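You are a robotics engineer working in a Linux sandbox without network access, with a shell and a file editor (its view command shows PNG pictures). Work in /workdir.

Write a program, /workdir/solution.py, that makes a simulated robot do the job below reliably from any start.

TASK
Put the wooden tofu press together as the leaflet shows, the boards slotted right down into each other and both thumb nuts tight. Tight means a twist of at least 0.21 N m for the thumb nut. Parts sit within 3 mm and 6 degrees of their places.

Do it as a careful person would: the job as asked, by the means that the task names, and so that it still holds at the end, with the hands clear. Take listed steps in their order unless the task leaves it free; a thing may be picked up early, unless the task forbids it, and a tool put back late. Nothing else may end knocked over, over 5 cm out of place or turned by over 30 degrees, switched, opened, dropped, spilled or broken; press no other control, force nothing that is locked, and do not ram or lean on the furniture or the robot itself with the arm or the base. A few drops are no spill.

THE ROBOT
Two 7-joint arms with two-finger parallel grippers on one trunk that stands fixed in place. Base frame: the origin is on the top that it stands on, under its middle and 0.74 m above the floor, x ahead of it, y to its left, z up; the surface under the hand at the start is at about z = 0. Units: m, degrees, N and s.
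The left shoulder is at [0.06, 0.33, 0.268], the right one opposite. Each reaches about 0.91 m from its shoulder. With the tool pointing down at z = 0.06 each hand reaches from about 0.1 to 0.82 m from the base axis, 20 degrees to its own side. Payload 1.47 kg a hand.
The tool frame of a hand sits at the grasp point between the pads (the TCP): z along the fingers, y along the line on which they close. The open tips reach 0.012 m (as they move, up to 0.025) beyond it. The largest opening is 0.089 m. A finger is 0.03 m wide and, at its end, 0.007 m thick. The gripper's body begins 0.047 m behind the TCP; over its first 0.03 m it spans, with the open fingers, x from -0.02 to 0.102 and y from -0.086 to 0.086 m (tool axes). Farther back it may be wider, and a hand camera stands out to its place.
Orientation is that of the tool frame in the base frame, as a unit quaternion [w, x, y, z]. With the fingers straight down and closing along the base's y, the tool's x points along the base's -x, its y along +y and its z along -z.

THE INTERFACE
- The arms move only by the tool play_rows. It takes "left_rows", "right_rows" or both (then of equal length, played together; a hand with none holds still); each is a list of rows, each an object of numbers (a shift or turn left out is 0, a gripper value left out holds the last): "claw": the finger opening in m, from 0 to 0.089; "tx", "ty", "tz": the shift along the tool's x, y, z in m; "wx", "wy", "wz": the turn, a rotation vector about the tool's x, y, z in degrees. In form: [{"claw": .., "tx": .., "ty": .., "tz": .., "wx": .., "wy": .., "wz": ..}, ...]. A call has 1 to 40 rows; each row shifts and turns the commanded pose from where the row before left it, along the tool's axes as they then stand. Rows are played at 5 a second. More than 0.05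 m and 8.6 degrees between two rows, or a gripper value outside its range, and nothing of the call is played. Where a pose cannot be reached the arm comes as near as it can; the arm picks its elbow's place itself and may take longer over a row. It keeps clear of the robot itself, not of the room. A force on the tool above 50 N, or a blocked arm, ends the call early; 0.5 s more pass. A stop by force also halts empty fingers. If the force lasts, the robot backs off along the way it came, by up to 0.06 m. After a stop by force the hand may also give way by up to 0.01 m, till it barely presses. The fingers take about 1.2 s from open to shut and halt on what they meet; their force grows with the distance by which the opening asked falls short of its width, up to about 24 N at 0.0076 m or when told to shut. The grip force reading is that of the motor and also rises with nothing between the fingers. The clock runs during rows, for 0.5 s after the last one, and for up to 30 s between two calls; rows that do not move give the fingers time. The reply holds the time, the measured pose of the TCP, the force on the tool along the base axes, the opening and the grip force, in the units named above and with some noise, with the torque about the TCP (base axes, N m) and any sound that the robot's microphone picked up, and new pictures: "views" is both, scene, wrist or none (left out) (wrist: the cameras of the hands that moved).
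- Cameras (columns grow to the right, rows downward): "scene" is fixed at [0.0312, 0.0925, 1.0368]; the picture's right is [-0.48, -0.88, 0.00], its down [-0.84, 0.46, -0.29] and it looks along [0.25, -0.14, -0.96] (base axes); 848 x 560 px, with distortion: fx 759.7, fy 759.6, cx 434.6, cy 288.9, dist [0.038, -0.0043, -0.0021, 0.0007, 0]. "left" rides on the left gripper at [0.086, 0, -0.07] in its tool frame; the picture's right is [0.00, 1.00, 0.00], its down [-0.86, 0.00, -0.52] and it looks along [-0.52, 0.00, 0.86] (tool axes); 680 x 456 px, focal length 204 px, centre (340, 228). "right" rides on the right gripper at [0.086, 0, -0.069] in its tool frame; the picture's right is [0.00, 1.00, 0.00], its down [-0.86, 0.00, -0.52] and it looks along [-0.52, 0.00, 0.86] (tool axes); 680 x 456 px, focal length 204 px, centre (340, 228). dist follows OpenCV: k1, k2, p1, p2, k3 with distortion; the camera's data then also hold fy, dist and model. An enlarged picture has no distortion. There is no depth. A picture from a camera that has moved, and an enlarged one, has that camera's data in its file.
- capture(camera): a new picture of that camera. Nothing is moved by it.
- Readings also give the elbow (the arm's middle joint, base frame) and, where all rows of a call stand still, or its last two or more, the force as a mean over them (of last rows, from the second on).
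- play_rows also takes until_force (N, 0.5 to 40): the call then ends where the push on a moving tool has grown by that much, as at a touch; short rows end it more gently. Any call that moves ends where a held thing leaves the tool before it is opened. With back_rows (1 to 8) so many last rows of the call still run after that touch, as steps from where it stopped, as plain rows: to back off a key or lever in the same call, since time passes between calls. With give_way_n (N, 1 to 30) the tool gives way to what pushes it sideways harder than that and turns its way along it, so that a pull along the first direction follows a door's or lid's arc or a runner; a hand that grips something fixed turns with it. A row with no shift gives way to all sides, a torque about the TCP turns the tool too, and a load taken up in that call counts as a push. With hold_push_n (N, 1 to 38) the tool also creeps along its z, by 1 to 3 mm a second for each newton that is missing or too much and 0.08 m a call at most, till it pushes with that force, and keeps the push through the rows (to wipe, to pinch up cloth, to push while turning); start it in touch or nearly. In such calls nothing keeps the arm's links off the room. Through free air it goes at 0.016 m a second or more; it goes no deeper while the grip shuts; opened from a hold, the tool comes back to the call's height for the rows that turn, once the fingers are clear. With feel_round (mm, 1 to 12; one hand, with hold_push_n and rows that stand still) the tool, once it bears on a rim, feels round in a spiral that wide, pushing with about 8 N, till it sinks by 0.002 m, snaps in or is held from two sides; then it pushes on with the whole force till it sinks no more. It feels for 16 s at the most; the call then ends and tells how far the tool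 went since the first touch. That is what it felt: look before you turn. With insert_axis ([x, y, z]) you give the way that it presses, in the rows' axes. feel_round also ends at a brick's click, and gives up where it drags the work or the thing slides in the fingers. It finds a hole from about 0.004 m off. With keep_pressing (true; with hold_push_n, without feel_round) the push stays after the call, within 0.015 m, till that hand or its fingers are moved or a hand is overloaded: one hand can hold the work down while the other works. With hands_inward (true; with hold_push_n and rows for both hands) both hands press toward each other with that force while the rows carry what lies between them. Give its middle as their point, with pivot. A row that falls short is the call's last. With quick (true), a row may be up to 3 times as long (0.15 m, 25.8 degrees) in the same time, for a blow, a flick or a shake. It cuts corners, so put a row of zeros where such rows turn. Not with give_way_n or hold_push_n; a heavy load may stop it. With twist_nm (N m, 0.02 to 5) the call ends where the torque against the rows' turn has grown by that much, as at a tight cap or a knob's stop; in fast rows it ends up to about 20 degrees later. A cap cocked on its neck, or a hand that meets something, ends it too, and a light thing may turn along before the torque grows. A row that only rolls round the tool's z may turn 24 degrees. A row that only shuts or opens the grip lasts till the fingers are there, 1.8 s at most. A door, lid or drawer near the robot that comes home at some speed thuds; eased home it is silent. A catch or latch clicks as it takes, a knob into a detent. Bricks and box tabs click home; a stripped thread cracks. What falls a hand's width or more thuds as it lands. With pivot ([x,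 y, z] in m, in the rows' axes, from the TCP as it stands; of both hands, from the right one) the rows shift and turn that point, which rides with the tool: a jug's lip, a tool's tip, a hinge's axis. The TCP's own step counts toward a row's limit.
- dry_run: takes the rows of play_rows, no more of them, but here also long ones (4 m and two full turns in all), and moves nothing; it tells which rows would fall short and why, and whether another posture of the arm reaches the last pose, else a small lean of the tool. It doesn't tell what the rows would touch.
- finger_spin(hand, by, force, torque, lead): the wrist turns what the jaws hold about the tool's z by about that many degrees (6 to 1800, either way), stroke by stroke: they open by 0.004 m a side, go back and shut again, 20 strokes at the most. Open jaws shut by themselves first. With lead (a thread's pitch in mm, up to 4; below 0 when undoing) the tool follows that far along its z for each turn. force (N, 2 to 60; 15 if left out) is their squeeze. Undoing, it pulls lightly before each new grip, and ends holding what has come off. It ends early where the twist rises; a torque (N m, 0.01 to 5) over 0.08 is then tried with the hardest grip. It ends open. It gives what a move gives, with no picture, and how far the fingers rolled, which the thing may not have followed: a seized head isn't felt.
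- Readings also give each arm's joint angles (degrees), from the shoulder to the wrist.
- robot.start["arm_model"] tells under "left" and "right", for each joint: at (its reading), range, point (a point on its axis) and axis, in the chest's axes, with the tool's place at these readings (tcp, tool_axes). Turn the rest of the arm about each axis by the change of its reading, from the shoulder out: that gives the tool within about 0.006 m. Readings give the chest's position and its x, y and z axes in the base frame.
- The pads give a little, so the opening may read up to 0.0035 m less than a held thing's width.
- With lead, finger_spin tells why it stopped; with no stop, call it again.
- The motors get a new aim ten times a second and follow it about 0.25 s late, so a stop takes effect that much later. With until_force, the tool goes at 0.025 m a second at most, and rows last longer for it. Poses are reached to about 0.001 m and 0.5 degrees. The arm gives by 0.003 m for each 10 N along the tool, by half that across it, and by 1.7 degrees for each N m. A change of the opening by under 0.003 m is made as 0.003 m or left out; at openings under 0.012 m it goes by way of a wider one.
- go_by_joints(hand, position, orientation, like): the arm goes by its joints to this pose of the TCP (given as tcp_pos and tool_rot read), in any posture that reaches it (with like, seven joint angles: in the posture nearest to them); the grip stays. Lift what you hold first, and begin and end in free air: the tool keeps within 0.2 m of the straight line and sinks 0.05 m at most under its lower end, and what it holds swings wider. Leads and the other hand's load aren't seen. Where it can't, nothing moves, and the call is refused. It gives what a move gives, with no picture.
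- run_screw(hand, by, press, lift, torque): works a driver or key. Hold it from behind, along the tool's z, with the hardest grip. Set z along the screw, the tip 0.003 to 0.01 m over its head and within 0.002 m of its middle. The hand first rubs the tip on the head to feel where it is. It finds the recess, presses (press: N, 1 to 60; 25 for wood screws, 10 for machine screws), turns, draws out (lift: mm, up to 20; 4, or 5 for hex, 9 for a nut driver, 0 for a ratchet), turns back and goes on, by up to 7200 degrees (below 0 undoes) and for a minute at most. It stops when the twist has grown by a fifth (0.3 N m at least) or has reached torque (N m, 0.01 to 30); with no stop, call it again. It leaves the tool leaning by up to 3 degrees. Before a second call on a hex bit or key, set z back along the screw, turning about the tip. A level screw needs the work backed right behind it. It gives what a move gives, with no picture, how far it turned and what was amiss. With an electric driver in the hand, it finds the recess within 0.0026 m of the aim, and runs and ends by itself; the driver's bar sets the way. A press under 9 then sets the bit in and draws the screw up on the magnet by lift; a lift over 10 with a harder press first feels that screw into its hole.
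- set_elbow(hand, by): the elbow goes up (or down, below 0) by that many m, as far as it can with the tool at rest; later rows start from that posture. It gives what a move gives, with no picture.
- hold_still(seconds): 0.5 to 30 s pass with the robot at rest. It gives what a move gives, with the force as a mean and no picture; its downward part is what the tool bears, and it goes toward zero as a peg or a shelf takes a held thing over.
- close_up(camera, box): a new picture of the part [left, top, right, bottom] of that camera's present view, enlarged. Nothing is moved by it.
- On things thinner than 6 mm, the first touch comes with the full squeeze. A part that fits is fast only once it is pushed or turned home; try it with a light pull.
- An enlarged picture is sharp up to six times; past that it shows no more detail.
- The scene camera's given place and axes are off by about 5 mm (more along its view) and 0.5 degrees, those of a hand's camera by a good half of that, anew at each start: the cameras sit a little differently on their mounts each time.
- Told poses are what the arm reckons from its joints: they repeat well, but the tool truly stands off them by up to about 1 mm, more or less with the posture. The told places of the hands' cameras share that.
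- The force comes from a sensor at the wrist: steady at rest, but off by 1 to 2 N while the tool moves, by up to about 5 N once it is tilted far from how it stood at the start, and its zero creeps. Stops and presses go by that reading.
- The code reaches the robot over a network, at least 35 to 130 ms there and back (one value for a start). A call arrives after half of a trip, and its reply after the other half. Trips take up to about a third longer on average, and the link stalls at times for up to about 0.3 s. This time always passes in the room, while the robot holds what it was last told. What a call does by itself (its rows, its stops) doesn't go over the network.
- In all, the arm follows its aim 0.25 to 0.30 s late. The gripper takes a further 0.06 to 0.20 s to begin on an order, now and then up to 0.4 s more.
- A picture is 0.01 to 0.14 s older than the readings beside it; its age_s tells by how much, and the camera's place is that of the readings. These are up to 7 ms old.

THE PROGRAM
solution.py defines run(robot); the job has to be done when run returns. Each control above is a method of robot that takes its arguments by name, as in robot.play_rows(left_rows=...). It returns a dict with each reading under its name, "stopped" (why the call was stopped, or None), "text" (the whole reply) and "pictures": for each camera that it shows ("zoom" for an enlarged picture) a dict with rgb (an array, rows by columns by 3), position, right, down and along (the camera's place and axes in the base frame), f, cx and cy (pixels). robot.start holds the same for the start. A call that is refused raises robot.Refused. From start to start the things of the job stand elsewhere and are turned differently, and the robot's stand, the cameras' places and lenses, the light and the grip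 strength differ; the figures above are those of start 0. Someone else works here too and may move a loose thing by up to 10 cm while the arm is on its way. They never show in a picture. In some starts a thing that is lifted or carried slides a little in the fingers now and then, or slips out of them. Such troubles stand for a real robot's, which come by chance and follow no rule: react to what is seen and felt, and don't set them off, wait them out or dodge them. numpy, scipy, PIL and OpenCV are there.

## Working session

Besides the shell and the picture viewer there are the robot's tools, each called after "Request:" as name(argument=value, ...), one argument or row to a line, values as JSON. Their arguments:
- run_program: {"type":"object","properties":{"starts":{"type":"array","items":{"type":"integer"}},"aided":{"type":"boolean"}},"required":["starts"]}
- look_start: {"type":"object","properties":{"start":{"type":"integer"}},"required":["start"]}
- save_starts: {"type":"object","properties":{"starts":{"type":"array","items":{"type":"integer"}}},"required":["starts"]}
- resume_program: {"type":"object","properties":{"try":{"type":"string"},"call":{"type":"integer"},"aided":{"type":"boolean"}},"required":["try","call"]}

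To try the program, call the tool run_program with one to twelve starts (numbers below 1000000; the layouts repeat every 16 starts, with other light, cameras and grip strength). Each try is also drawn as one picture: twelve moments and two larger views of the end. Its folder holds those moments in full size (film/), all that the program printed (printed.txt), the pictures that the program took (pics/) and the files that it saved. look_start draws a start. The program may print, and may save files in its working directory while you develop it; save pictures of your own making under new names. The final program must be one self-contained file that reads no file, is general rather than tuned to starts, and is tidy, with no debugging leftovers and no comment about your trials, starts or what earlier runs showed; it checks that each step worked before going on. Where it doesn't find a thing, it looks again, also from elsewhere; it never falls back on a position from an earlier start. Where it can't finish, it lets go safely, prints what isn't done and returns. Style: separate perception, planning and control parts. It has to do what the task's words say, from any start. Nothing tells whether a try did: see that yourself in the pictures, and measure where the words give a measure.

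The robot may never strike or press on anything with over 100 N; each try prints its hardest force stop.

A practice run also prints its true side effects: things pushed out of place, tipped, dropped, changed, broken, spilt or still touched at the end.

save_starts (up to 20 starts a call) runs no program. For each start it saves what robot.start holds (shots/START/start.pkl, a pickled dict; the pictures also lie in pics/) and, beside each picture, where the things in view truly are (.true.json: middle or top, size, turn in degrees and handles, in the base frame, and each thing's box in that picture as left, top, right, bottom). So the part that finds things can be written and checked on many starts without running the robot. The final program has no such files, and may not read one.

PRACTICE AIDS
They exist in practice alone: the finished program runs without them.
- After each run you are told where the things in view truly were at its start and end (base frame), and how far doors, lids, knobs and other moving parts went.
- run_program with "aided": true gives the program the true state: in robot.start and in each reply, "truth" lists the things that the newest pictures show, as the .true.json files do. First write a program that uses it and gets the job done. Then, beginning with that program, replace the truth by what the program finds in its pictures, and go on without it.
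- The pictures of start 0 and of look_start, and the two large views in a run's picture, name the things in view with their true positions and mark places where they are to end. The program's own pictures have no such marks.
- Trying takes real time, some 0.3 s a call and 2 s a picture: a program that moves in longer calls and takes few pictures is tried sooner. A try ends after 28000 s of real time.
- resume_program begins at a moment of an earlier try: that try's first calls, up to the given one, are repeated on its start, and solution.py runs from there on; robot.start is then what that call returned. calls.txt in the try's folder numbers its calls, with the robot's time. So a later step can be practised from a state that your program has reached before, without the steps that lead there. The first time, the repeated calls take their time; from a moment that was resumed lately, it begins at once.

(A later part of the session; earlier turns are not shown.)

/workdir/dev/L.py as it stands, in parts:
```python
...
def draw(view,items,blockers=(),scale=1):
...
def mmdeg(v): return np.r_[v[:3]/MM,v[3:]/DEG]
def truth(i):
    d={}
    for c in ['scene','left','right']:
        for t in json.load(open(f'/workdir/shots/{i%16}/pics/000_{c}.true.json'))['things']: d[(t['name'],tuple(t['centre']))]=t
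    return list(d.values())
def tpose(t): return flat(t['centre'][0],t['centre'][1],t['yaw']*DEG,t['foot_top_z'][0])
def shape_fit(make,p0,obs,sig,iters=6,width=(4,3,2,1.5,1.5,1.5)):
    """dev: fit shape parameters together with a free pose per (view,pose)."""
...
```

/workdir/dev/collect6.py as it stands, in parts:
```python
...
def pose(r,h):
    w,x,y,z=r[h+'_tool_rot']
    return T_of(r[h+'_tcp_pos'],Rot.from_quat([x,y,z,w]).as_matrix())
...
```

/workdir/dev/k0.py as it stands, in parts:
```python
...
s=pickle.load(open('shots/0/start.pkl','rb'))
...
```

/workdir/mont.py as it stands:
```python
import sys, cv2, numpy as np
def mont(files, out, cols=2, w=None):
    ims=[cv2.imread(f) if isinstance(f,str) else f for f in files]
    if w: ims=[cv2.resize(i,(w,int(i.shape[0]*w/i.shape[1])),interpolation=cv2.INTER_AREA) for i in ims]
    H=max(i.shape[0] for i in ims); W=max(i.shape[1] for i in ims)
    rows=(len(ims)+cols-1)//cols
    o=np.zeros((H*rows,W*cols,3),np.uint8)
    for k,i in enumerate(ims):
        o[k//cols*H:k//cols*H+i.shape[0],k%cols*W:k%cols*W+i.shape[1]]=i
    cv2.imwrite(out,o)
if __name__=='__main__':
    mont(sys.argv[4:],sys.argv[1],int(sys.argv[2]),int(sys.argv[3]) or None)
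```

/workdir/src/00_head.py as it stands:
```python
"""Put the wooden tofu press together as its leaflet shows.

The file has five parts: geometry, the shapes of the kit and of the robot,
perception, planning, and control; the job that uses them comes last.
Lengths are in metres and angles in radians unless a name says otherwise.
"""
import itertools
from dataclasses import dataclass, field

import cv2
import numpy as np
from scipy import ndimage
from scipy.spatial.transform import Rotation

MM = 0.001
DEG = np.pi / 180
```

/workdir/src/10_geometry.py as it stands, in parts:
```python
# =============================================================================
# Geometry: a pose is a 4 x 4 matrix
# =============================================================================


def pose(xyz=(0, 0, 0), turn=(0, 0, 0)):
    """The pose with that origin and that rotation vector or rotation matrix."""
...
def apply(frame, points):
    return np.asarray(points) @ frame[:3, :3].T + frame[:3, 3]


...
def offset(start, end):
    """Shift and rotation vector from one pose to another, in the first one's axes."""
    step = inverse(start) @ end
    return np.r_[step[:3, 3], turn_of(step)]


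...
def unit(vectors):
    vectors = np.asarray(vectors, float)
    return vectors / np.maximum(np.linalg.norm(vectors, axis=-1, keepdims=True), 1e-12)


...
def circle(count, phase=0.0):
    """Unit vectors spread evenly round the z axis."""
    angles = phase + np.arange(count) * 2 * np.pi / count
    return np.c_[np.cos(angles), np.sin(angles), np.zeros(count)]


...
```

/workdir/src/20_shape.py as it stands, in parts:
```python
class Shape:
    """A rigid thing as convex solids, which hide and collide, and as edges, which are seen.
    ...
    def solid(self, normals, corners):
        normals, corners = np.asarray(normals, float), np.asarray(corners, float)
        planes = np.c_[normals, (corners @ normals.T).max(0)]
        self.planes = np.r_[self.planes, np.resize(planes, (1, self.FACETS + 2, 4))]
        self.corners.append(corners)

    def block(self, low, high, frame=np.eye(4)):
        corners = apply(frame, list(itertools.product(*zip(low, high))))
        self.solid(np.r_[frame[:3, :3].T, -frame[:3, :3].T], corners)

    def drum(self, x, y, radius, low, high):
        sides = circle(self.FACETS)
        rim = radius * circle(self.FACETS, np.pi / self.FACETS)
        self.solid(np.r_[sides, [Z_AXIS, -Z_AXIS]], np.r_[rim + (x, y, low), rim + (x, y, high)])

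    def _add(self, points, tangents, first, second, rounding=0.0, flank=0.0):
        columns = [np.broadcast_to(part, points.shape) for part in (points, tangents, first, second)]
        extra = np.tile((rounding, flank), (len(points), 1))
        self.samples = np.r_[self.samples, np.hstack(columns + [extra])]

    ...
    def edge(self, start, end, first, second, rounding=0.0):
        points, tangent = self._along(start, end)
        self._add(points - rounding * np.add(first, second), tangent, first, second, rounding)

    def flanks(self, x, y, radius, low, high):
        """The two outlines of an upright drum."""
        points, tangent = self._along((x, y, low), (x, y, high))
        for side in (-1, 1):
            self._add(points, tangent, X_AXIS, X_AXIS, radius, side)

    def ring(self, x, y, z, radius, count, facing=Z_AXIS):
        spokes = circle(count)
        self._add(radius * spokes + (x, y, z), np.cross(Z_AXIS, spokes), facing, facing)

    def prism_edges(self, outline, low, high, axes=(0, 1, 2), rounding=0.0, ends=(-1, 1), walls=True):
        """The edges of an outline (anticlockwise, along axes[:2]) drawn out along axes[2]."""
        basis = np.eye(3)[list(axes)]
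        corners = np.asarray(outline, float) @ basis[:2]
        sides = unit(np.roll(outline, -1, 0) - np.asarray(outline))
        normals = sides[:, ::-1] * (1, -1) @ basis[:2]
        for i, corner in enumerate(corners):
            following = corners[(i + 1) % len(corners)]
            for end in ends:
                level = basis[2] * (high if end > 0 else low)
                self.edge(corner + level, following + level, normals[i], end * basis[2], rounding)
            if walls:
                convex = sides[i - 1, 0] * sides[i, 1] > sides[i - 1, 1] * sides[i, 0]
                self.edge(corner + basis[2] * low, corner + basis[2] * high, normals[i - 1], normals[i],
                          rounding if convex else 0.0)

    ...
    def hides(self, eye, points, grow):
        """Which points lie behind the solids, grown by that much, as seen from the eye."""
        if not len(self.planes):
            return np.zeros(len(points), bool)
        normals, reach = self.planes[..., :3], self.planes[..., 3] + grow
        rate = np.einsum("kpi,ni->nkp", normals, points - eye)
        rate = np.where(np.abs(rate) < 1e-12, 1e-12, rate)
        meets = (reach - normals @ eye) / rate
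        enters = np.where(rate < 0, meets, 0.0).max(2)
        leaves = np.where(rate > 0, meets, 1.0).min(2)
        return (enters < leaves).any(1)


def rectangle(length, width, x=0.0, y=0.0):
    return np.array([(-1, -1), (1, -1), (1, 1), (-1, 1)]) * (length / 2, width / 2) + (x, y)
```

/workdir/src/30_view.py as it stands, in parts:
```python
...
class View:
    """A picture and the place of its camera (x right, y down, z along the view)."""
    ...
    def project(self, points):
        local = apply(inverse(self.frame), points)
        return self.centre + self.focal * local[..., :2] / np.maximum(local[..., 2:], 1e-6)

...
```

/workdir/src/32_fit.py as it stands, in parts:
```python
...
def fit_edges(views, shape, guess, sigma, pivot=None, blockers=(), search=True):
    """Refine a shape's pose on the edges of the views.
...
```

Request:
run_program(
  starts=[0],
  aided=true,
)

```text
start 0: the program ran to its end; ended at 407 s after 202 calls; force stops 0; side effects: none; picture: runs/007_start0/film.png
truly, at the start (base frame, m): tofu press base middle [0.266, 0.01, 0.067], turned 79.0 degrees; drain plate middle [0.169, 0.215, 0.006], turned -87.0 degrees; long side board middle [0.403, -0.149, 0.04], turned 176.0 degrees; short end board middle [0.352, -0.304, 0.035], turned -156.0 degrees; long side board middle [0.4, -0.191, 0.04], turned 176.0 degrees; short end board middle [0.369, -0.342, 0.035], turned -156.0 degrees; wooden plunger middle [0.423, 0.221, 0.029], turned -93.0 degrees; press bar middle [0.451, -0.002, 0.007], turned 95.0 degrees; rubber buffer middle [0.342, 0.241, 0.008], turned 53.0 degrees; rubber buffer middle [0.212, 0.302, 0.008], turned 35.0 degrees; thumb nut middle [0.212, -0.161, 0.009], turned 72.0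 degrees; thumb nut middle [0.147, -0.216, 0.009], turned 69.0 degrees; iron pot prong middle [0.345, 0.425, 0.044], turned -180.0 degrees; iron pot prong middle [0.345, 0.465, 0.044], turned -180.0 degrees; leaflet middle [0.606, 0.021, 0.133], turned -91.0 degrees; long board rack middle [0.402, -0.17, 0.01], turned -94.0 degrees
truly, at the end (base frame, m): tofu press base middle [0.266, 0.011, 0.067], turned 79.0 degrees; drain plate middle [0.169, 0.215, 0.006], turned -87.0 degrees; long side board middle [0.403, -0.149, 0.04], turned 176.0 degrees; short end board middle [0.352, -0.304, 0.035], turned -156.0 degrees; long side board middle [0.4, -0.191, 0.04], turned 176.0 degrees; short end board middle [0.369, -0.342, 0.035], turned -156.0 degrees; wooden plunger middle [0.423, 0.221, 0.029], turned -93.0 degrees; press bar middle [0.451, -0.002, 0.007], turned 95.0 degrees; rubber buffer middle [0.342, 0.241, 0.008], turned 53.0 degrees; rubber buffer middle [0.212, 0.302, 0.008], turned 35.0 degrees; thumb nut middle [0.212, -0.161, 0.009], turned 72.0 degrees; thumb nut middle [0.147, -0.216, 0.009], turned 69.0 degrees; long board rack middle [0.402, -0.17, 0.01], turned -94.0 degrees; iron pot prong middle [0.345, 0.425, 0.044], turned -180.0 degrees; short board rack middle [0.361, -0.323, 0.01], turned -66.0 degrees; leaflet middle [0.606, 0.021, 0.133], turned -91.0 degrees
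ft hand):
probe x -15 y 0 depth 46.9 [-0.9, 0.8, 1.1] stopped in row 9 (left hand): 
probe x -25 y 0 depth 58.7 [0.2, 0.4, 0.1] stopped in row 15 (left hand):
probe x -32 y 0 depth 82.0 [0.2, 0.7, 0.7] stopped in row 27 (left hand):
probe x -38 y 0 depth 82.1 [0.3, -0.3, 0.5] stopped in row 27 (left hand):
probe x -44 y 0 depth 81.9 [-0.1, -0.1, 0.1] stopped in row 27 (left hand):
probe x -50 y 0 depth 82.4 [-0.4, -0.2, 0.8] stopped in row 28 (left hand):
probe x -56 y 0 depth 82.6 [-0.2, 0.4, 0.8] stopped in row 27 (left hand):
probe x -62 y 0 depth 91.3 [0.0, 0.1, 0.3] 
probe x -68 y 0 depth 91.5 [0.1, 0.4, 0.2] 
probe x -74 y 0 depth 92.3 [0.3, 0.4, 0.3] 
probe x 15 y 0 depth 47.0 [0.3, 0.7, 0.2] stopped in row 9 (left hand): 
probe x 25 y 0 depth 46.8 [-0.3, 0.6, 0.0] stopped in row 10 (left hand):
probe x 32 y 0 depth 69.6 [-0.2, 0.3, 0.0] stopped in row 21 (left hand):
probe x 38 y 0 depth 92.3 [0.1, 0.2, -0.4] 
probe x 44 y 0 depth 91.9 [0.0, 0.2, -0.1] 
probe x 50 y 0 depth 92.2 [0.1, 0.6, 0.1] 
probe x 58 y 0 depth 91.7 [0.1, 0.5, -0.1] 
probe x 66 y 0 depth 91.6 [0.1, 0.4, -0.2] 
probe x 74 y 0 depth 76.5 [0.1, 0.3, 0.5] stopped in row 25 (left hand):
probe x 82 y 0 depth 72.3 [0.4, 0.8, 0.6] stopped in row 22 (left hand):
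probe x 90 y 0 depth 67.6 [-0.5, 0.3, 0.3] stopped in row 20 (left hand):
probe x 98 y 0 depth 66.2 [0.1, 0.6, 0.3] stopped in row 19 (left hand):
probe x 104 y 0 depth 77.6 [0.7, 0.0, 0.0] stopped in row 25 (left hand):
probe x 110 y 0 depth 84.0 [0.8, 0.1, -0.2] stopped in row 28 (left hand):
probe x 116 y 0 depth 91.6 [-0.1, 0.3, -0.2] 
probe x 122 y 0 depth 92.5 [0.4, 0.4, -0.4] 
probe x 128 y 0 depth 91.8 [0.4, 0.4, 0.0] 
probe x 90 y -10 depth 66.9 [0.2, 0.3, 0.3] stopped in row 20 (left hand):
probe x 90 y -16 depth 91.9 [0.1, 0.2, 0.2] 
probe x 90 y -22 depth 92.0 [-0.1, 0.3, -0.3] 
probe x 90 y -28 depth 92.0 [0.3, 0.1, 0.0] 
probe x 90 y -34 depth 91.7 [0.0, 0.3, 0.2] 
probe x 90 y -40 depth 91.9 [0.6, 0.6, 0.2] 
probe x 90 y -48 depth 92.6 [0.4, 0.2, 0.1] 
probe x 90 y 10 depth 67.8 [0.3, 0.7, 0.1] stopped in row 20 (left hand):
probe x 90 y 16 depth 92.2 [0.6, 0.3, -0.3] 
probe x 90 y 22 depth 92.1 [0.4, 0.5, -0.3] 
probe x 90 y 28 depth 91.8 [0.6, 0.3, -0.3] 
probe x 90 y 34 depth 91.3 [0.3, 0.5, -0.4] 
probe x -50 y 12 depth 82.4 [0.5, 0.3, -0.4] stopped in row 27 (left hand):
probe x -50 y 20 depth 91.1 [0.6, -0.3, -0.1] 
probe x -50 y 28 depth 92.1 [0.6, 0.4, -0.4] 
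probe x -50 y 36 depth 91.9 [0.6, 0.5, -0.3]
```

```bash
cd /workdir; cat dev/k0.py | head -60; python3 - <<'E'
exec(open('dev/L.py').read())
S5={s['name']:s for s in pickle.load(open('runs/005_start0/shots.pkl','rb'))}
S7={s['name']:s for s in pickle.load(open('runs/007_start0/shots.pkl','rb'))}
g=lambda s,p=.6:(255*(s['rgb'][...,::-1]/255)**p).astype(np.uint8)
mont([g(S5['xz0.089']),g(S5['yz0.02'])]+[g(S7[k],1) for k in ('pl0','pl2')],'pics/a.png',2)
print(S5['xz0.089']['state'],S5['xz0.089']['hand'])
E
```

```text
import sys; sys.path.insert(0,'dev')
from lib0 import *
s=pickle.load(open('shots/0/start.pkl','rb'))
def fk(m,q):
    T=np.eye(4); P=[];A=[]
    for i in range(7):
        p=T[:3,:3]@m['point'][i]+T[:3,3]; a=T[:3,:3]@m['axis'][i]; a/=np.linalg.norm(a)
        P.append(p);A.append(a)
        R=Rot.from_rotvec(a*np.radians(q[i]-m['at'][i])).as_matrix()
        T=T_of(p-R@p,R)@T
    E=T@T_of(m['tcp'],np.array(m['tool_axes']).T); E[2,3]+=0.268
    P=np.array(P)+[0,0,.268]
    return E,P,np.array(A)
def track(m,q,B,n=50):
    q=np.array(q,float); A0=fk(m,q)[0]
    rv=Rot.from_matrix(A0[:3,:3].T@B[:3,:3]).as_rotvec()
    for k in range(1,n+1):
        G=T_of(A0[:3,3]+(B[:3,3]-A0[:3,3])*k/n,A0[:3,:3]@Rot.from_rotvec(rv*k/n).as_matrix())
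        for it in range(3):
            E,P,A=fk(m,q)
            J=np.vstack([np.cross(A,E[:3,3]-P).T,A.T])
            e=np.r_[G[:3,3]-E[:3,3],Rot.from_matrix(G[:3,:3]@E[:3,:3].T).as_rotvec()]
            q+=np.degrees(np.linalg.pinv(J)@e)
    return q
np.set_printoptions(precision=4,suppress=True,linewidth=200)
m=s['arm_model']['left']
print(track(m,m['at'],down([0.36,0.42,0.35])),'[39.1, -43.6, -36.0, 124.6, -23.9, 92.7, -169.9]')
print(track(m,[39.1, -43.6, -36.0, 124.6, -23.9, 92.7, -169.9],down([0.42,0.22,0.3])),'[55.1, -23.8, -31.6, 124.6, -12.7, 76.5, -151.2]')
print(track(m,[108.1, -46.6, -67.3, 133.2, -43.7, 74.7, -116.5],down([0.42,0.,0.18])),'[148.6, -36.7, -93.8, 115.0, -40.2, 67.9, -108.4]')
print(fk(m,[148.6, -36.7, -93.8, 115.0, -40.2, 67.9, -108.4])[0])
for h in ['left','right']:
  m=s['arm_model'][h]
  E,P,A=fk(m,np.zeros(7)); print(E);print(np.c_[P,A])
print(track(m,m['at'],down([0.33,0,0.2])),'[54.1, -6.3, -3.4, 128.7, -0.5, 57.7, -129.0]')
print(track(m,[54.1, -6.3, -3.4, 128.7, -0.5, 57.7, -129.0],down([0.266,-0.05,0.17],-79)),'[46.6, -19.6, 6.9, 146.8, 3.0, 52.8, -49.2]')
print(fk(m,[115.9, -57.8, -74.8, 138.6, -56.1, 78.1, -176.0])[1])
def ray(p,u,v):
    K=np.array([[p['f'],0,p['cx']],[0,p.get('fy',p['f']),p['cy']],[0,0,1]])
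    x=cv2.undistortPoints(np.array([[[u,v]]],float),K,np.array(p.get('dist',[0]*5),float)).ravel()
    return np.array(p['position']),np.array(p['right'])*x[0]+np.array(p['down'])*x[1]+np.array(p['along'])
def gp(i,u,v,z=0):
    p=pickle.load(open(f'shots/{i}/start.pkl','rb'))['pictures']['scene']; o,d=ray(p,u,v); return o+d*(z-o[2])/d[2]
print('wall0',gp(0,700,70),gp(0,815,225))
print('wall5',gp(5,1305-848,65),gp(5,1605-848,238))
print('wall6',gp(6,750,645-560),gp(6,810,1095-560))
print('wall11',gp(11,1462-848,630-560),gp(11,1638-848,928-560))
def tri(obs):
    M=np.zeros((3,3));b=np.zeros(3)
    for i,u,v in obs:
        o,d=ray(pickle.load(open(f'shots/{i}/start.pkl','rb'))['pictures']['scene'],u,v); d/=np.linalg.norm(d)
        Q=np.eye(3)-np.outer(d,d); M+=Q;b+=Q@o
    return np.linalg.solve(M,b)
print('ring',tri([(2,273,1093-560),(3,1423-848,1005-560),(5,1441-848,403),(6,328,1038-560),(7,1222-848,1063-560),(8,325,530),(13,1447-848,395),(14,188,995-560),(15,922-848,895-560)]))
print('front',tri([(2,337,975-560),(3,1343-848,930-560),(5,1364-848,350),(6,345,931-560),(7,1247-848,943-560),(8,422,460),(13,1356-848,342),(14,308,927-560),(0,481,443),(12,417,453)]))
print('polefoot',tri([(2,305,1032-560),(3,1378-848,965-560),(5,1404-848,378),(6,337,985-560),(7,1232-848,1000-560),(8,375,492),(13,1401-848,362),(14,250,962-560)]))
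for i in range(16):
    s=pickle.load(open(f'shots/{i}/start.pkl','rb')); print(i,s['left_tcp_pos'],s['left_joint angles'],s['right_tcp_pos'],s['right_joint angles'],s['pictures']['left']['f'],s['pictures']['right']['f'],s['pictures']['left']['cx'])
{'stopped': None, 'time_s': 21.6, 'left_tcp_pos': [0.3001, 0.5001, 0.3501], 'left_tool_rot': [0.001, -0.174, 0.985, 0.001], 'left_force': [-0.3, 0.2, -0.2], 'left_wrist_torque': [-0.03, -0.04, 0.0], 'left_gripper_width': 0.0888, 'left_gripper_force': 0.0, 'left_joint angles': [-37.9, -35.7, 1.8, 128.6, 1.0, 87.0, 163.5], 'left_elbow': [-0.04, 0.25, 0.5371], 'right_tcp_pos': [0.2498, 0.0801, 0.2501], 'right_tool_rot': [0.001, -0.001, 0.706, 0.708], 'right_force': [0.7, 0.2, 0.4], 'right_wrist_torque': [-0.05, 0.02, 0.11], 'right_gripper_width': 0.0888, 'right_gripper_force': 0.0, 'right_joint angles': [53.7, -14.6, -8.0, 161.6, 130.5, 65.8, 112.8], 'right_elbow': [0.0519, -0.3532, 0.5649], 'chest position': [0.0, 0.0002, 0.268], 'chest axes': [[1.0, 0.0, 0.0], [0.0, 1.0, 0.0], [0.0, 0.0, 1.0]], 'left_mean force': [-0.3, 0.19, -0.15], 'right_mean force': [0.43, 0.18, 0.34], "right joints allow a turn about the tool's z of": [60.0, -290.0]} scene
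```

View /workdir/pics/a.png

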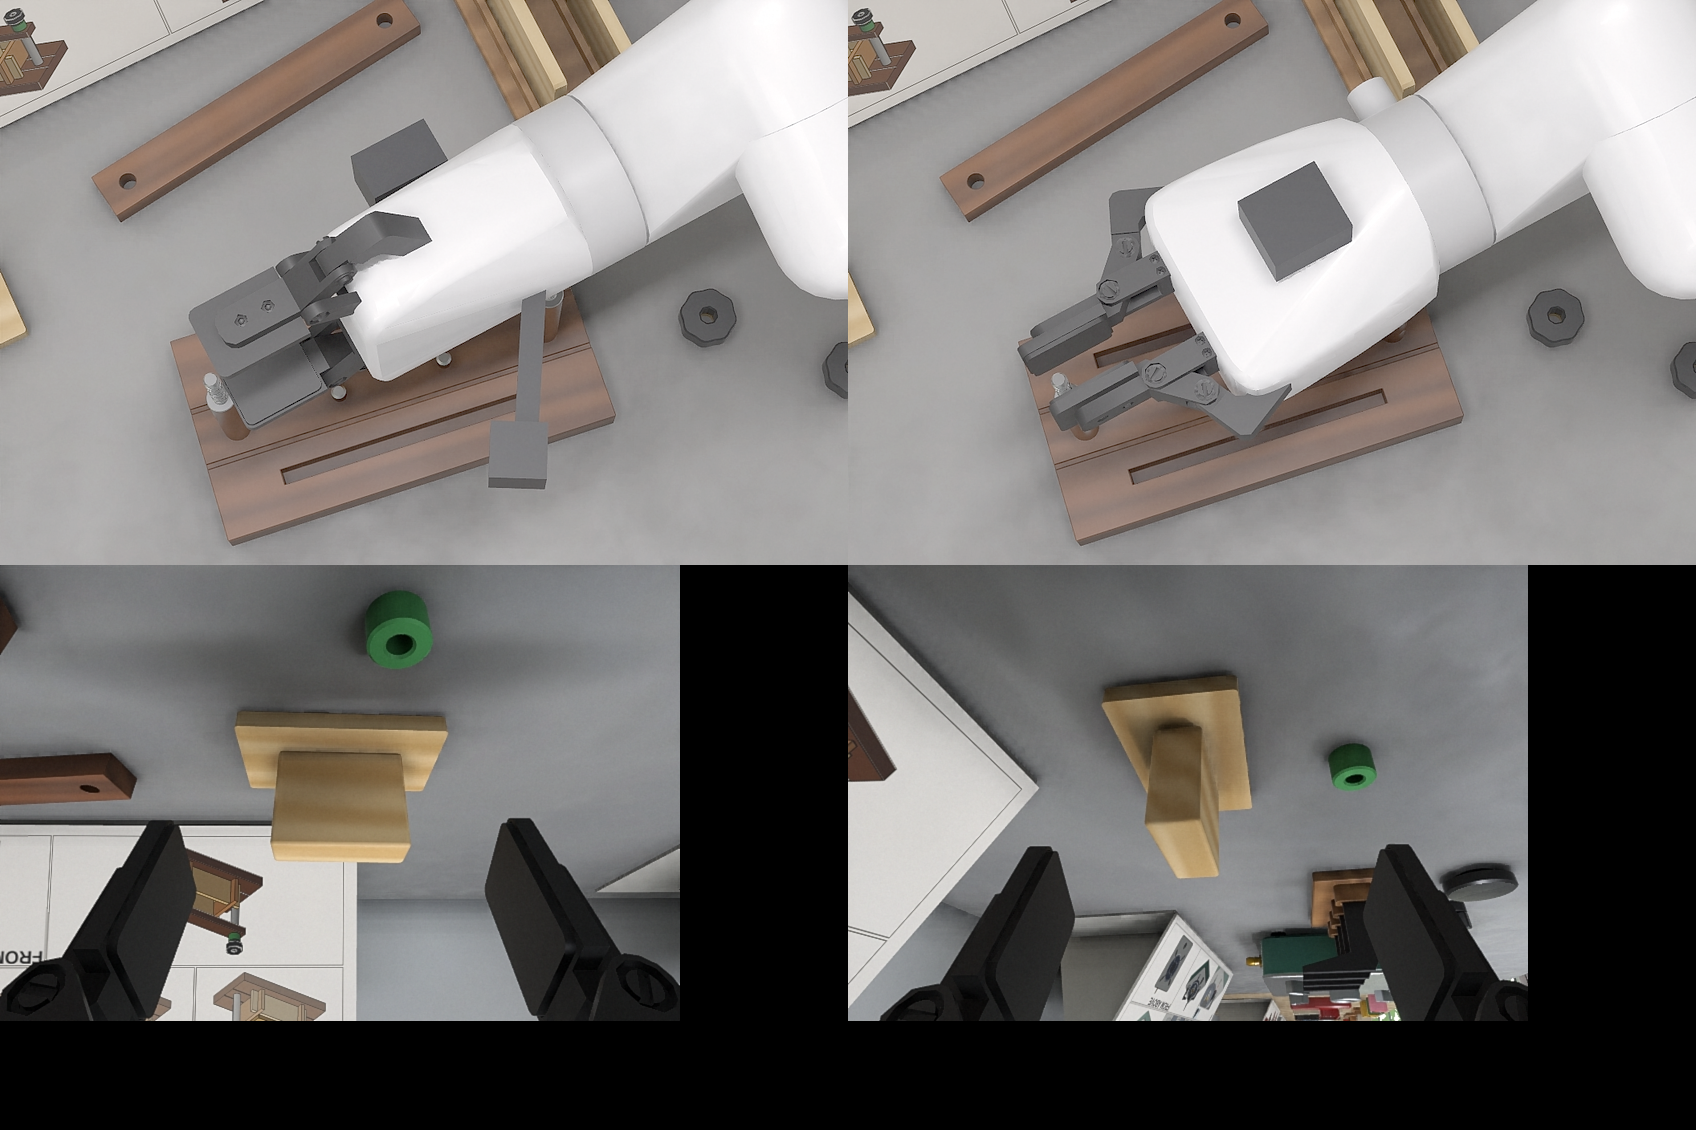

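```bash
cd /workdir; python3 - <<'E'
s=open('src/20_shape.py').read()
s=s.replace('''    def _add(self''','''    def wedge(self, outline, low, high):
        """The convex hull of an outline in y and z, drawn out along x."""
        hull = np.asarray(outline, float)[ConvexHull(outline).vertices]
        sides = unit(np.roll(hull, -1, 0) - hull)
        normals = np.c_[np.zeros(len(hull)), sides[:, 1], -sides[:, 0]]
        self.solid(np.r_[normals, [X_AXIS, -X_AXIS]], [(x, *corner) for x in (low, high) for corner in hull])

    def _add(self''')
s=s.replace('''    def prism_edges(''','''    def turned_edges(self, x, y, profile, lobes=0, lobe_depth=0.0):
        """The rims and flanks of a turned thing; its profile of (radius, z) runs anticlockwise."""
        profile = np.asarray(profile, float)
        faces = unit(np.diff(profile, axis=0))[:, ::-1] * (1, -1)
        for (radius, z), below, above in zip(profile[1:], faces, faces[1:]):
            spokes = circle(max(12, round(2 * np.pi * radius / self.spacing)))
            wave = lobes * np.arctan2(spokes[:, 1:2], spokes[:, :1])
            scale = 1 - lobe_depth / 2 * (1 + np.cos(wave))
            outward = unit(scale * spokes - lobes * lobe_depth / 2 * np.sin(wave) * np.cross(Z_AXIS, spokes))
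            self._add(radius * scale * spokes + (x, y, z), np.cross(Z_AXIS, outward),
                      *(face[0] * outward + face[1] * Z_AXIS for face in (below, above)))
        for start, end in zip(profile, profile[1:]):
            if start[0] == end[0] and start[1] < end[1] and not lobes:
                self.flanks(x, y, start[0], start[1], end[1])

    def marking(self, outline, z):
        """The outline of a recess in a top face."""
        for start, end in zip(outline, np.roll(outline, -1, 0)):
            self.edge((*start, z), (*end, z), Z_AXIS, Z_AXIS)

    def prism_edges(''')
s=s.replace('''        return (enters < leaves).any(1)
''','''        return (enters < leaves).any(1)

    def skin(self, spacing):
        """Points all over the surface of the solids, about that far apart."""
        points = []
        for corners in self.corners:
            for triangle in corners[ConvexHull(corners).simplices]:
                count = int(np.ptp(triangle, axis=0).max() / spacing * 1.5) + 1
                shares = np.mgrid[:count + 1, :count + 1].reshape(2, -1).T / count
                shares = shares[shares.sum(1) < 1 + 1e-9]
                points.append(triangle[0] + shares @ (triangle[1:] - triangle[0]))
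        points = np.vstack(points)
        points = points[np.unique(np.rint(points / spacing), axis=0, return_index=True)[1]]
        return np.vstack([points, *self.corners])
''')
open('src/20_shape.py','w').write('''# =============================================================================
# Shapes of the kit and of the robot
# =============================================================================


'''+s)
s=open('src/00_head.py').read()
s=s.replace("from scipy.spatial.transform","from scipy.spatial import ConvexHull\nfrom scipy.spatial.transform").replace("import itertools","import functools\nimport itertools")
open('src/00_head.py','w').write(s)
E
cat > src/22_kit.py <<'E'
BASE_TOP = 22 * MM
POST_X = 88 * MM
POST_SHOULDER = 94.5 * MM
POST_TOP = 134.5 * MM
GROOVE_Y = 34 * MM       # where the long boards stand, and so where the short ones are slotted
CROSSING_X = 54 * MM     # where the short boards stand, and so where the long ones are slotted
BOARD_THICKNESS = 8 * MM
RACK_FLOOR = 10 * MM
RACK_Y = 21 * MM


def slab_shape(length, width, height, rounding):
    shape = Shape()
    shape.block((-length / 2, -width / 2, 0), (length / 2, width / 2, height))
    shape.prism_edges(rectangle(length, width), 0, height, rounding=rounding)
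    return shape


def base_shape():
    shape = slab_shape(220 * MM, 116 * MM, BASE_TOP, 0.2 * MM)
    for side in (-1, 1):
        shape.marking(rectangle(145.4 * MM, 9.3 * MM, y=side * GROOVE_Y), BASE_TOP)
        shape.drum(side * 30 * MM, 0, 4 * MM, BASE_TOP, 30 * MM)
        shape.ring(side * 30 * MM, 0, 30.7 * MM, 3 * MM, 12)
        x = side * POST_X
        shape.drum(x, 0, 7.4 * MM, BASE_TOP, POST_SHOULDER)
        shape.drum(x, 0, 4 * MM, POST_SHOULDER, POST_TOP - 0.5 * MM)
        shape.turned_edges(x, 0, [(7.4 * MM, BASE_TOP), (7.4 * MM, POST_SHOULDER), (4 * MM, POST_SHOULDER)])
        shape.turned_edges(x, 0, [(3.95 * MM, POST_SHOULDER), (3.95 * MM, POST_TOP - MM), (3 * MM, POST_TOP),
                                  (0, POST_TOP)])
    return shape


def plate_shape():
    shape = slab_shape(97 * MM, 57 * MM, 12 * MM, 0.5 * MM)
    for side in (-1, 1):
        shape.ring(side * 30 * MM, 0, 12 * MM, 4.6 * MM, 16)
    return shape


def board_shape(length, height, slot_x, slots_up):
    end, inner, outer = length / 2, slot_x - 4.6 * MM, slot_x + 4.6 * MM
    floor, half = height - 25.5 * MM, BOARD_THICKNESS / 2
    right = [(end, 0), (end, height), (outer, height), (outer, floor), (inner, floor), (inner, height)]
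    outline = np.array(right + [(-x, z) for x, z in reversed(right)])
    shape = Shape()
    shape.prism_edges(outline if slots_up else (outline * (1, -1) + (0, height))[::-1], -half, half,
                      axes=(0, 2, 1), rounding=0.2 * MM)
    low, high = (0, floor) if slots_up else (height - floor, height)
    shape.block((-end, -half, low), (end, half, high))
    for start, stop in ((-end, -outer), (-inner, inner), (outer, end)):
        shape.block((start, -half, 0), (stop, half, height))
    return shape


def rack_shape(board_length):
    shape = slab_shape(board_length + 22 * MM, 80 * MM, RACK_FLOOR, 1.5 * MM)
    corner = np.array([board_length / 2 + 5 * MM, 9 * MM, 5 * MM])
    for side in (-1, 1):
        shape.block(-corner, corner, pose((0, side * RACK_Y, RACK_FLOOR + 5 * MM)))
    return shape


def plunger_shape():
    shape = slab_shape(97 * MM, 57 * MM, 10 * MM, 1.5 * MM)
    shape.block((-30 * MM, -11 * MM, 10 * MM), (30 * MM, 11 * MM, 58 * MM))
    shape.prism_edges(rectangle(60 * MM, 22 * MM), 10 * MM, 58 * MM, rounding=1.5 * MM, ends=(1,))
    return shape


def bar_shape():
    shape = slab_shape(208 * MM, 28 * MM, 14 * MM, 0.7 * MM)
    for side in (-1, 1):
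        shape.ring(side * POST_X, 0, 14 * MM, 4.6 * MM, 16)
    return shape


def collar_shape(radius, bore, height, lobes=0, lobe_depth=0.0):
    """A chamfered drum with a hole: a buffer or, with lobes, a thumb nut."""
    shape = Shape(1.2 * MM)
    shape.drum(0, 0, radius * (1 - lobe_depth), 0, height - MM)
    shape.turned_edges(0, 0, [(bore, 0), (radius - MM, 0), (radius, MM), (radius, height - MM),
                              (radius - MM, height), (bore + MM, height), (bore, height - MM), (bore, 0)],
                       lobes, lobe_depth)
    return shape
E
cat > src/24_gripper.py <<'E'
FULL_OPENING = 0.089
FINGER_HALF_WIDTH = 0.015


def tip_reach(opening):
    """How far the finger tips reach beyond the tool's origin; they swing on 55 mm links."""
    return np.sqrt(0.055 ** 2 - (opening / 2 - 0.009) ** 2) - 0.030


@functools.cache
def gripper_shape(opening):
    """The gripper with its camera, in the tool's frame."""
    shape = Shape()
    shape.wedge([(k * y, z) for k in (-1, 1) for y, z in ((0.045, -0.047), (0.056, -0.07), (0.056, -0.15))],
                -0.022, 0.025)
    shape.wedge([(k * y, z) for k in (-1, 1) for y, z in ((0.02, -0.066), (0.04, -0.09), (0.04, -0.16))],
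                -0.038, 0.038)
    shape.block((-0.057, -0.016, -0.125), (-0.03, 0.016, -0.081))
    mount = pose((0.086, 0, -0.0695), (0, -31 * DEG, 0))
    shape.block((-0.013, -0.013, -0.028), (0.013, 0.013, -0.001), mount)
    shape.block((-0.09, -0.006, -0.028), (-0.013, 0.006, -0.012), mount)
    pad, tip = opening / 2, tip_reach(opening)
    pivot, joint = np.array([0.035, -0.091]), np.array([pad + 0.026, tip - 0.061])
    along = unit(joint - pivot)
    out = along[::-1] * (1, -1)
    finger = np.array([(pad, tip), (pad + 0.0075, tip), (pad + 0.013, tip - 0.008), (pad, tip - 0.04),
                       (pad + 0.02, tip - 0.043)])
    links = np.array([(pad + 0.012, tip - 0.012), (pad + 0.002, tip - 0.04), (0.012, -0.07), pivot,
                      joint + 0.008 * along, pivot + 0.054 * along + 0.023 * out, pivot + 0.03 * out])
    for side in (-1, 1):
        shape.wedge(finger * (side, 1), -FINGER_HALF_WIDTH, FINGER_HALF_WIDTH)
        shape.wedge(links * (side, 1), -0.0125, 0.0125)
    return shape


def open_fingers_shape():
    """The edges of the open fingers that stand out in the hand's own camera."""
    shape, facing = Shape(0.7 * MM), (0.7, 0, -0.7)
    lines = np.array([((-11, 44.45, 10.59), (11, 44.45, 10.59)), ((-14.51, 44.45, 7), (-14.51, 44.45, -22)),
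                      ((15, 52.08, 8), (15, 52.08, -6)), ((12, 55.27, -4), (12, 55.27, -20)),
                      ((15, 46.8, 10.52), (15, 50.8, 10.52))]) * MM
    for side in (-1, 1):
        for start, end in lines * (1, side, 1):
            shape.edge(start, end, facing, facing)
    return shape
E
cat > dev/t.py <<'E'
exec(open('dev/L.py').read())
cal=pickle.load(open('dev/cal.pkl','rb'))
S4={s['name']:s for s in pickle.load(open('runs/004_start0/shots.pkl','rb'))}
S5={s['name']:s for s in pickle.load(open('runs/005_start0/shots.pkl','rb'))}
S7={s['name']:s for s in pickle.load(open('runs/007_start0/shots.pkl','rb'))}
def V(s): c=cal[0,s['hand']]; return View(s,pose(c[:3],c[3:]))
def tool(s,h=None):
    h=h or s['hand']; w,x,y,z=s['state'][h+'_tool_rot']; return pose(s['state'][h+'_tcp_pos'],Rotation.from_quat([x,y,z,w]).as_matrix())
tr=truth(0); P=lambda n:[tpose(t) for t in tr if n in t['name']]
def plunger(p,r1=1.5*MM,r2=2*MM):
    L,W,t,hl,hw,H=p; s=Shape()
    s.block((-L/2,-W/2,0),(L/2,W/2,t)); s.prism_edges(rectangle(L,W),0,t,rounding=r1)
    s.block((-hl/2,-hw/2,t),(hl/2,hw/2,H)); s.prism_edges(rectangle(hl,hw),t,H,rounding=r2,ends=(1,))
    return s
ims=[]
for r1,r2 in((.5,.5),(1,1),(1.5,1.5),(2,2)):
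    mk=lambda p:plunger(p,r1*MM,r2*MM); p=np.array([97,57,10,59,22,58.])*MM; sig=[.7*MM]*2+[.5*MM,.2*DEG,.2*DEG,1*DEG]
    obs=[(V(s),P('plunger')[0],[(gripper_shape(.089),tool(s))]) for s in [S4['plunger0'],S4['plunger1']]+list(S7.values())]
    obs=[(o[0],fit_edges([o[0]],mk(p),o[1],sig,blockers=o[2]).pose,o[2]) for o in obs]
    for w in[(4,3,2),(3,2,1.5,1.5)]: p,sd,poses=shape_fit(mk,p,obs,sig,width=w)
    print(r1,r2,p/MM,sd/MM,np.array([mmdeg(offset(P('plunger')[0],q)) for q in poses]).std(0), np.mean([fit_edges([o[0]],mk(p),q,sig,blockers=o[2],search=False).support for o,q in zip(obs,poses)]))
    if r1==r2==1: ims=[draw(o[0],[(mk(p),q)],o[2],scale=2)[100:700,350:1000] for o,q in zip(obs[2:5],poses[2:5])]
nut=collar_shape(.016,.00435,.018,8,.065); buf=collar_shape(.011,.0046,.016)
for sh,s,T in((nut,S5['nut'],[T for T in P('nut') if T[0,3]>.2][0]),(buf,S7['pl0'],[T for T in P('buffer') if T[0,3]>.3][0])):
    v=V(s); f=fit_edges([v],sh,T,[2*MM,2*MM,.5*MM,0,0,8*DEG*(sh is nut)]); print(f.support,mmdeg(offset(T,f.pose)))
    im=draw(v,[(sh,f.pose)],scale=2); ims.append(im[100:800,350:1000] if sh is nut else cv2.resize(im[:300,650:950],None,fx=2,fy=2))
s=S5['yz0.02']; v=View(s); im=s['rgb'][...,::-1].copy()
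for p in v.project(apply(tool(s,'right'),gripper_shape(.02).skin(.004))): cv2.circle(im,tuple(int(k) for k in p),1,(0,0,255),-1)
ims.append(im[:,100:750]); print(len(gripper_shape(.02).skin(.004)),len(gripper_shape(.02).skin(.015)))
mont(ims,'pics/a.png',3)
E
python3 dev/t.py
```

```text
0.5 0.5 [97. 57. 10. 59. 22. 58.] [3. 3. 3. 3. 3. 3.] [0. 0. 0. 0. 0. 0.] 0.0
1 1 [97. 57. 10. 59. 22. 58.] [3. 3. 3. 3. 3. 3.] [0. 0. 0. 0. 0. 0.] 0.0
1.5 1.5 [97. 57. 10. 59. 22. 58.] [3. 3. 3. 3. 3. 3.] [0. 0. 0. 0. 0. 0.] 0.0
2 2 [97. 57. 10. 59. 22. 58.] [3. 3. 3. 3. 3. 3.] [0. 0. 0. 0. 0. 0.] 0.0
0.7991967871485943 [-0.355 -0.496 -0.203  0.     0.     0.627]
0.8840579710144928 [0.356 0.28  0.304 0.    0.    0.   ]
8365 612
```

View /workdir/pics/a.png

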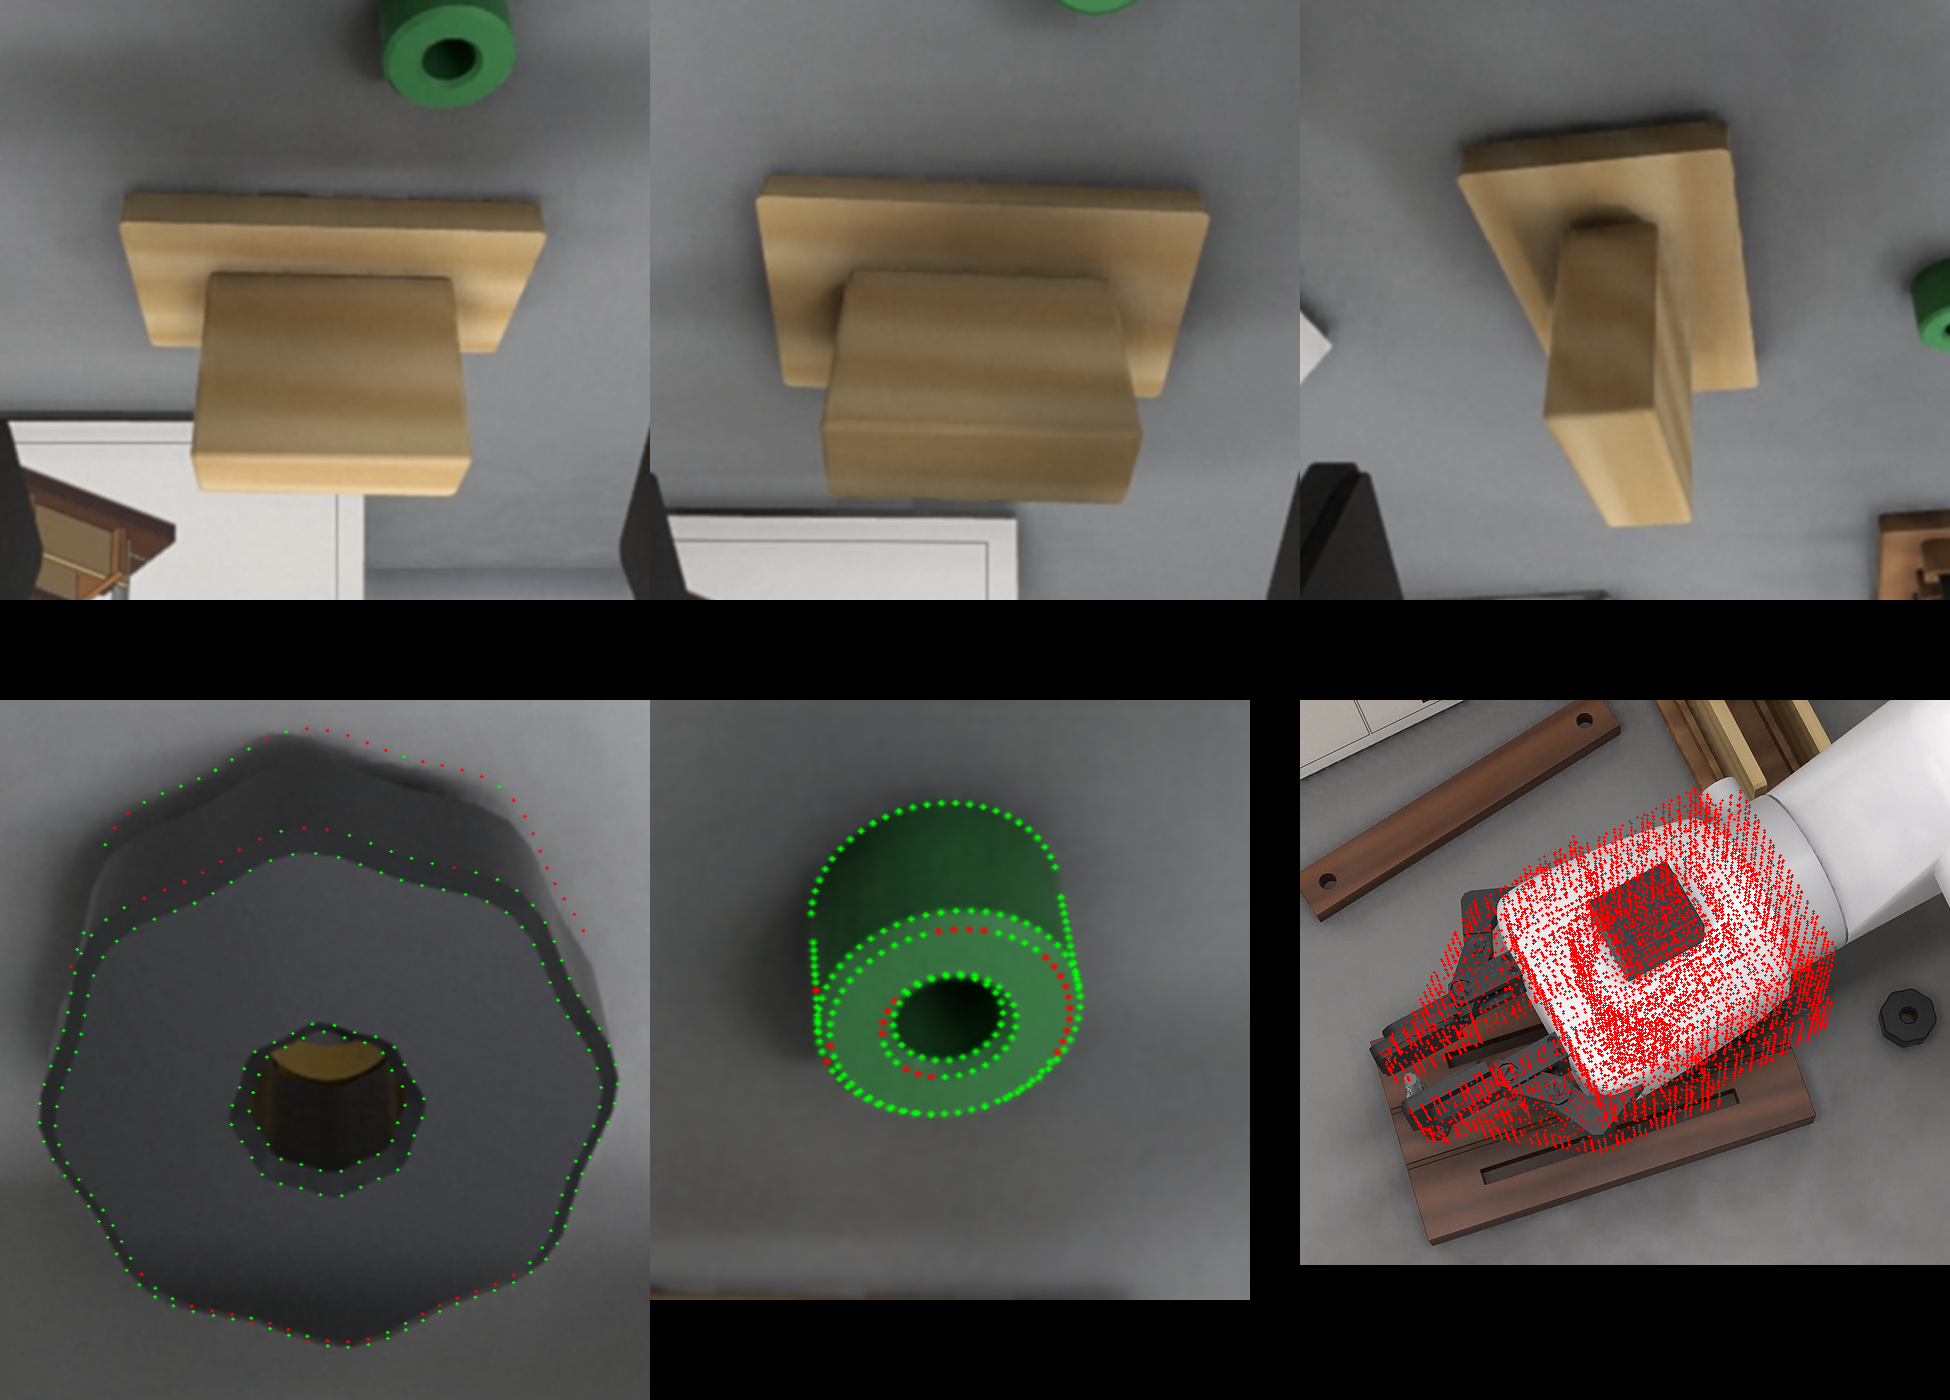

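```bash
cd /workdir; python3 - <<'E'
s=open('src/24_gripper.py').read()
s=s.replace('''def gripper_shape(opening):
    """The gripper with its camera, in the tool's frame."""''','''def gripper_shape(opening, with_camera=False):
    """The gripper in the tool's frame."""''')
s=s.replace('''    mount = pose((0.086, 0, -0.0695), (0, -31 * DEG, 0))
    shape.block((-0.013, -0.013, -0.028), (0.013, 0.013, -0.001), mount)
    shape.block((-0.09, -0.006, -0.028), (-0.013, 0.006, -0.012), mount)
''','''    if with_camera:
        mount = pose((0.086, 0, -0.0695), (0, -31 * DEG, 0))
        shape.block((-0.013, -0.013, -0.028), (0.013, 0.013, -0.001), mount)
        shape.block((-0.09, -0.006, -0.028), (-0.013, 0.006, -0.012), mount)
''')
open('src/24_gripper.py','w').write(s)
s=open('dev/t.py').read()
s=s[:s.index('nut=collar')]+"mont(ims,'pics/a.png',3,500)\n"
open('dev/t.py','w').write(s)
E
python3 dev/t.py
```

```text
0.5 0.5 [98.109 57.768  9.344 59.784 21.912 57.107] [0.126 0.095 0.105 0.096 0.063 0.118] [0.412 0.37  0.216 0.09  0.088 0.081] 0.8617708451081681
1 1 [98.275 58.026  9.459 59.91  22.185 57.192] [0.126 0.095 0.101 0.097 0.063 0.117] [0.38  0.364 0.202 0.083 0.109 0.086] 0.8598077502298382
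1.5 1.5 [98.461 58.279  9.601 60.068 22.445 57.356] [0.127 0.094 0.098 0.098 0.064 0.113] [0.327 0.372 0.187 0.079 0.121 0.089] 0.850991346774293
2 2 [98.641 58.516  9.923 60.23  22.7   57.663] [0.13  0.094 0.101 0.099 0.064 0.113] [0.28  0.39  0.194 0.098 0.121 0.086] 0.8383388743581223
```

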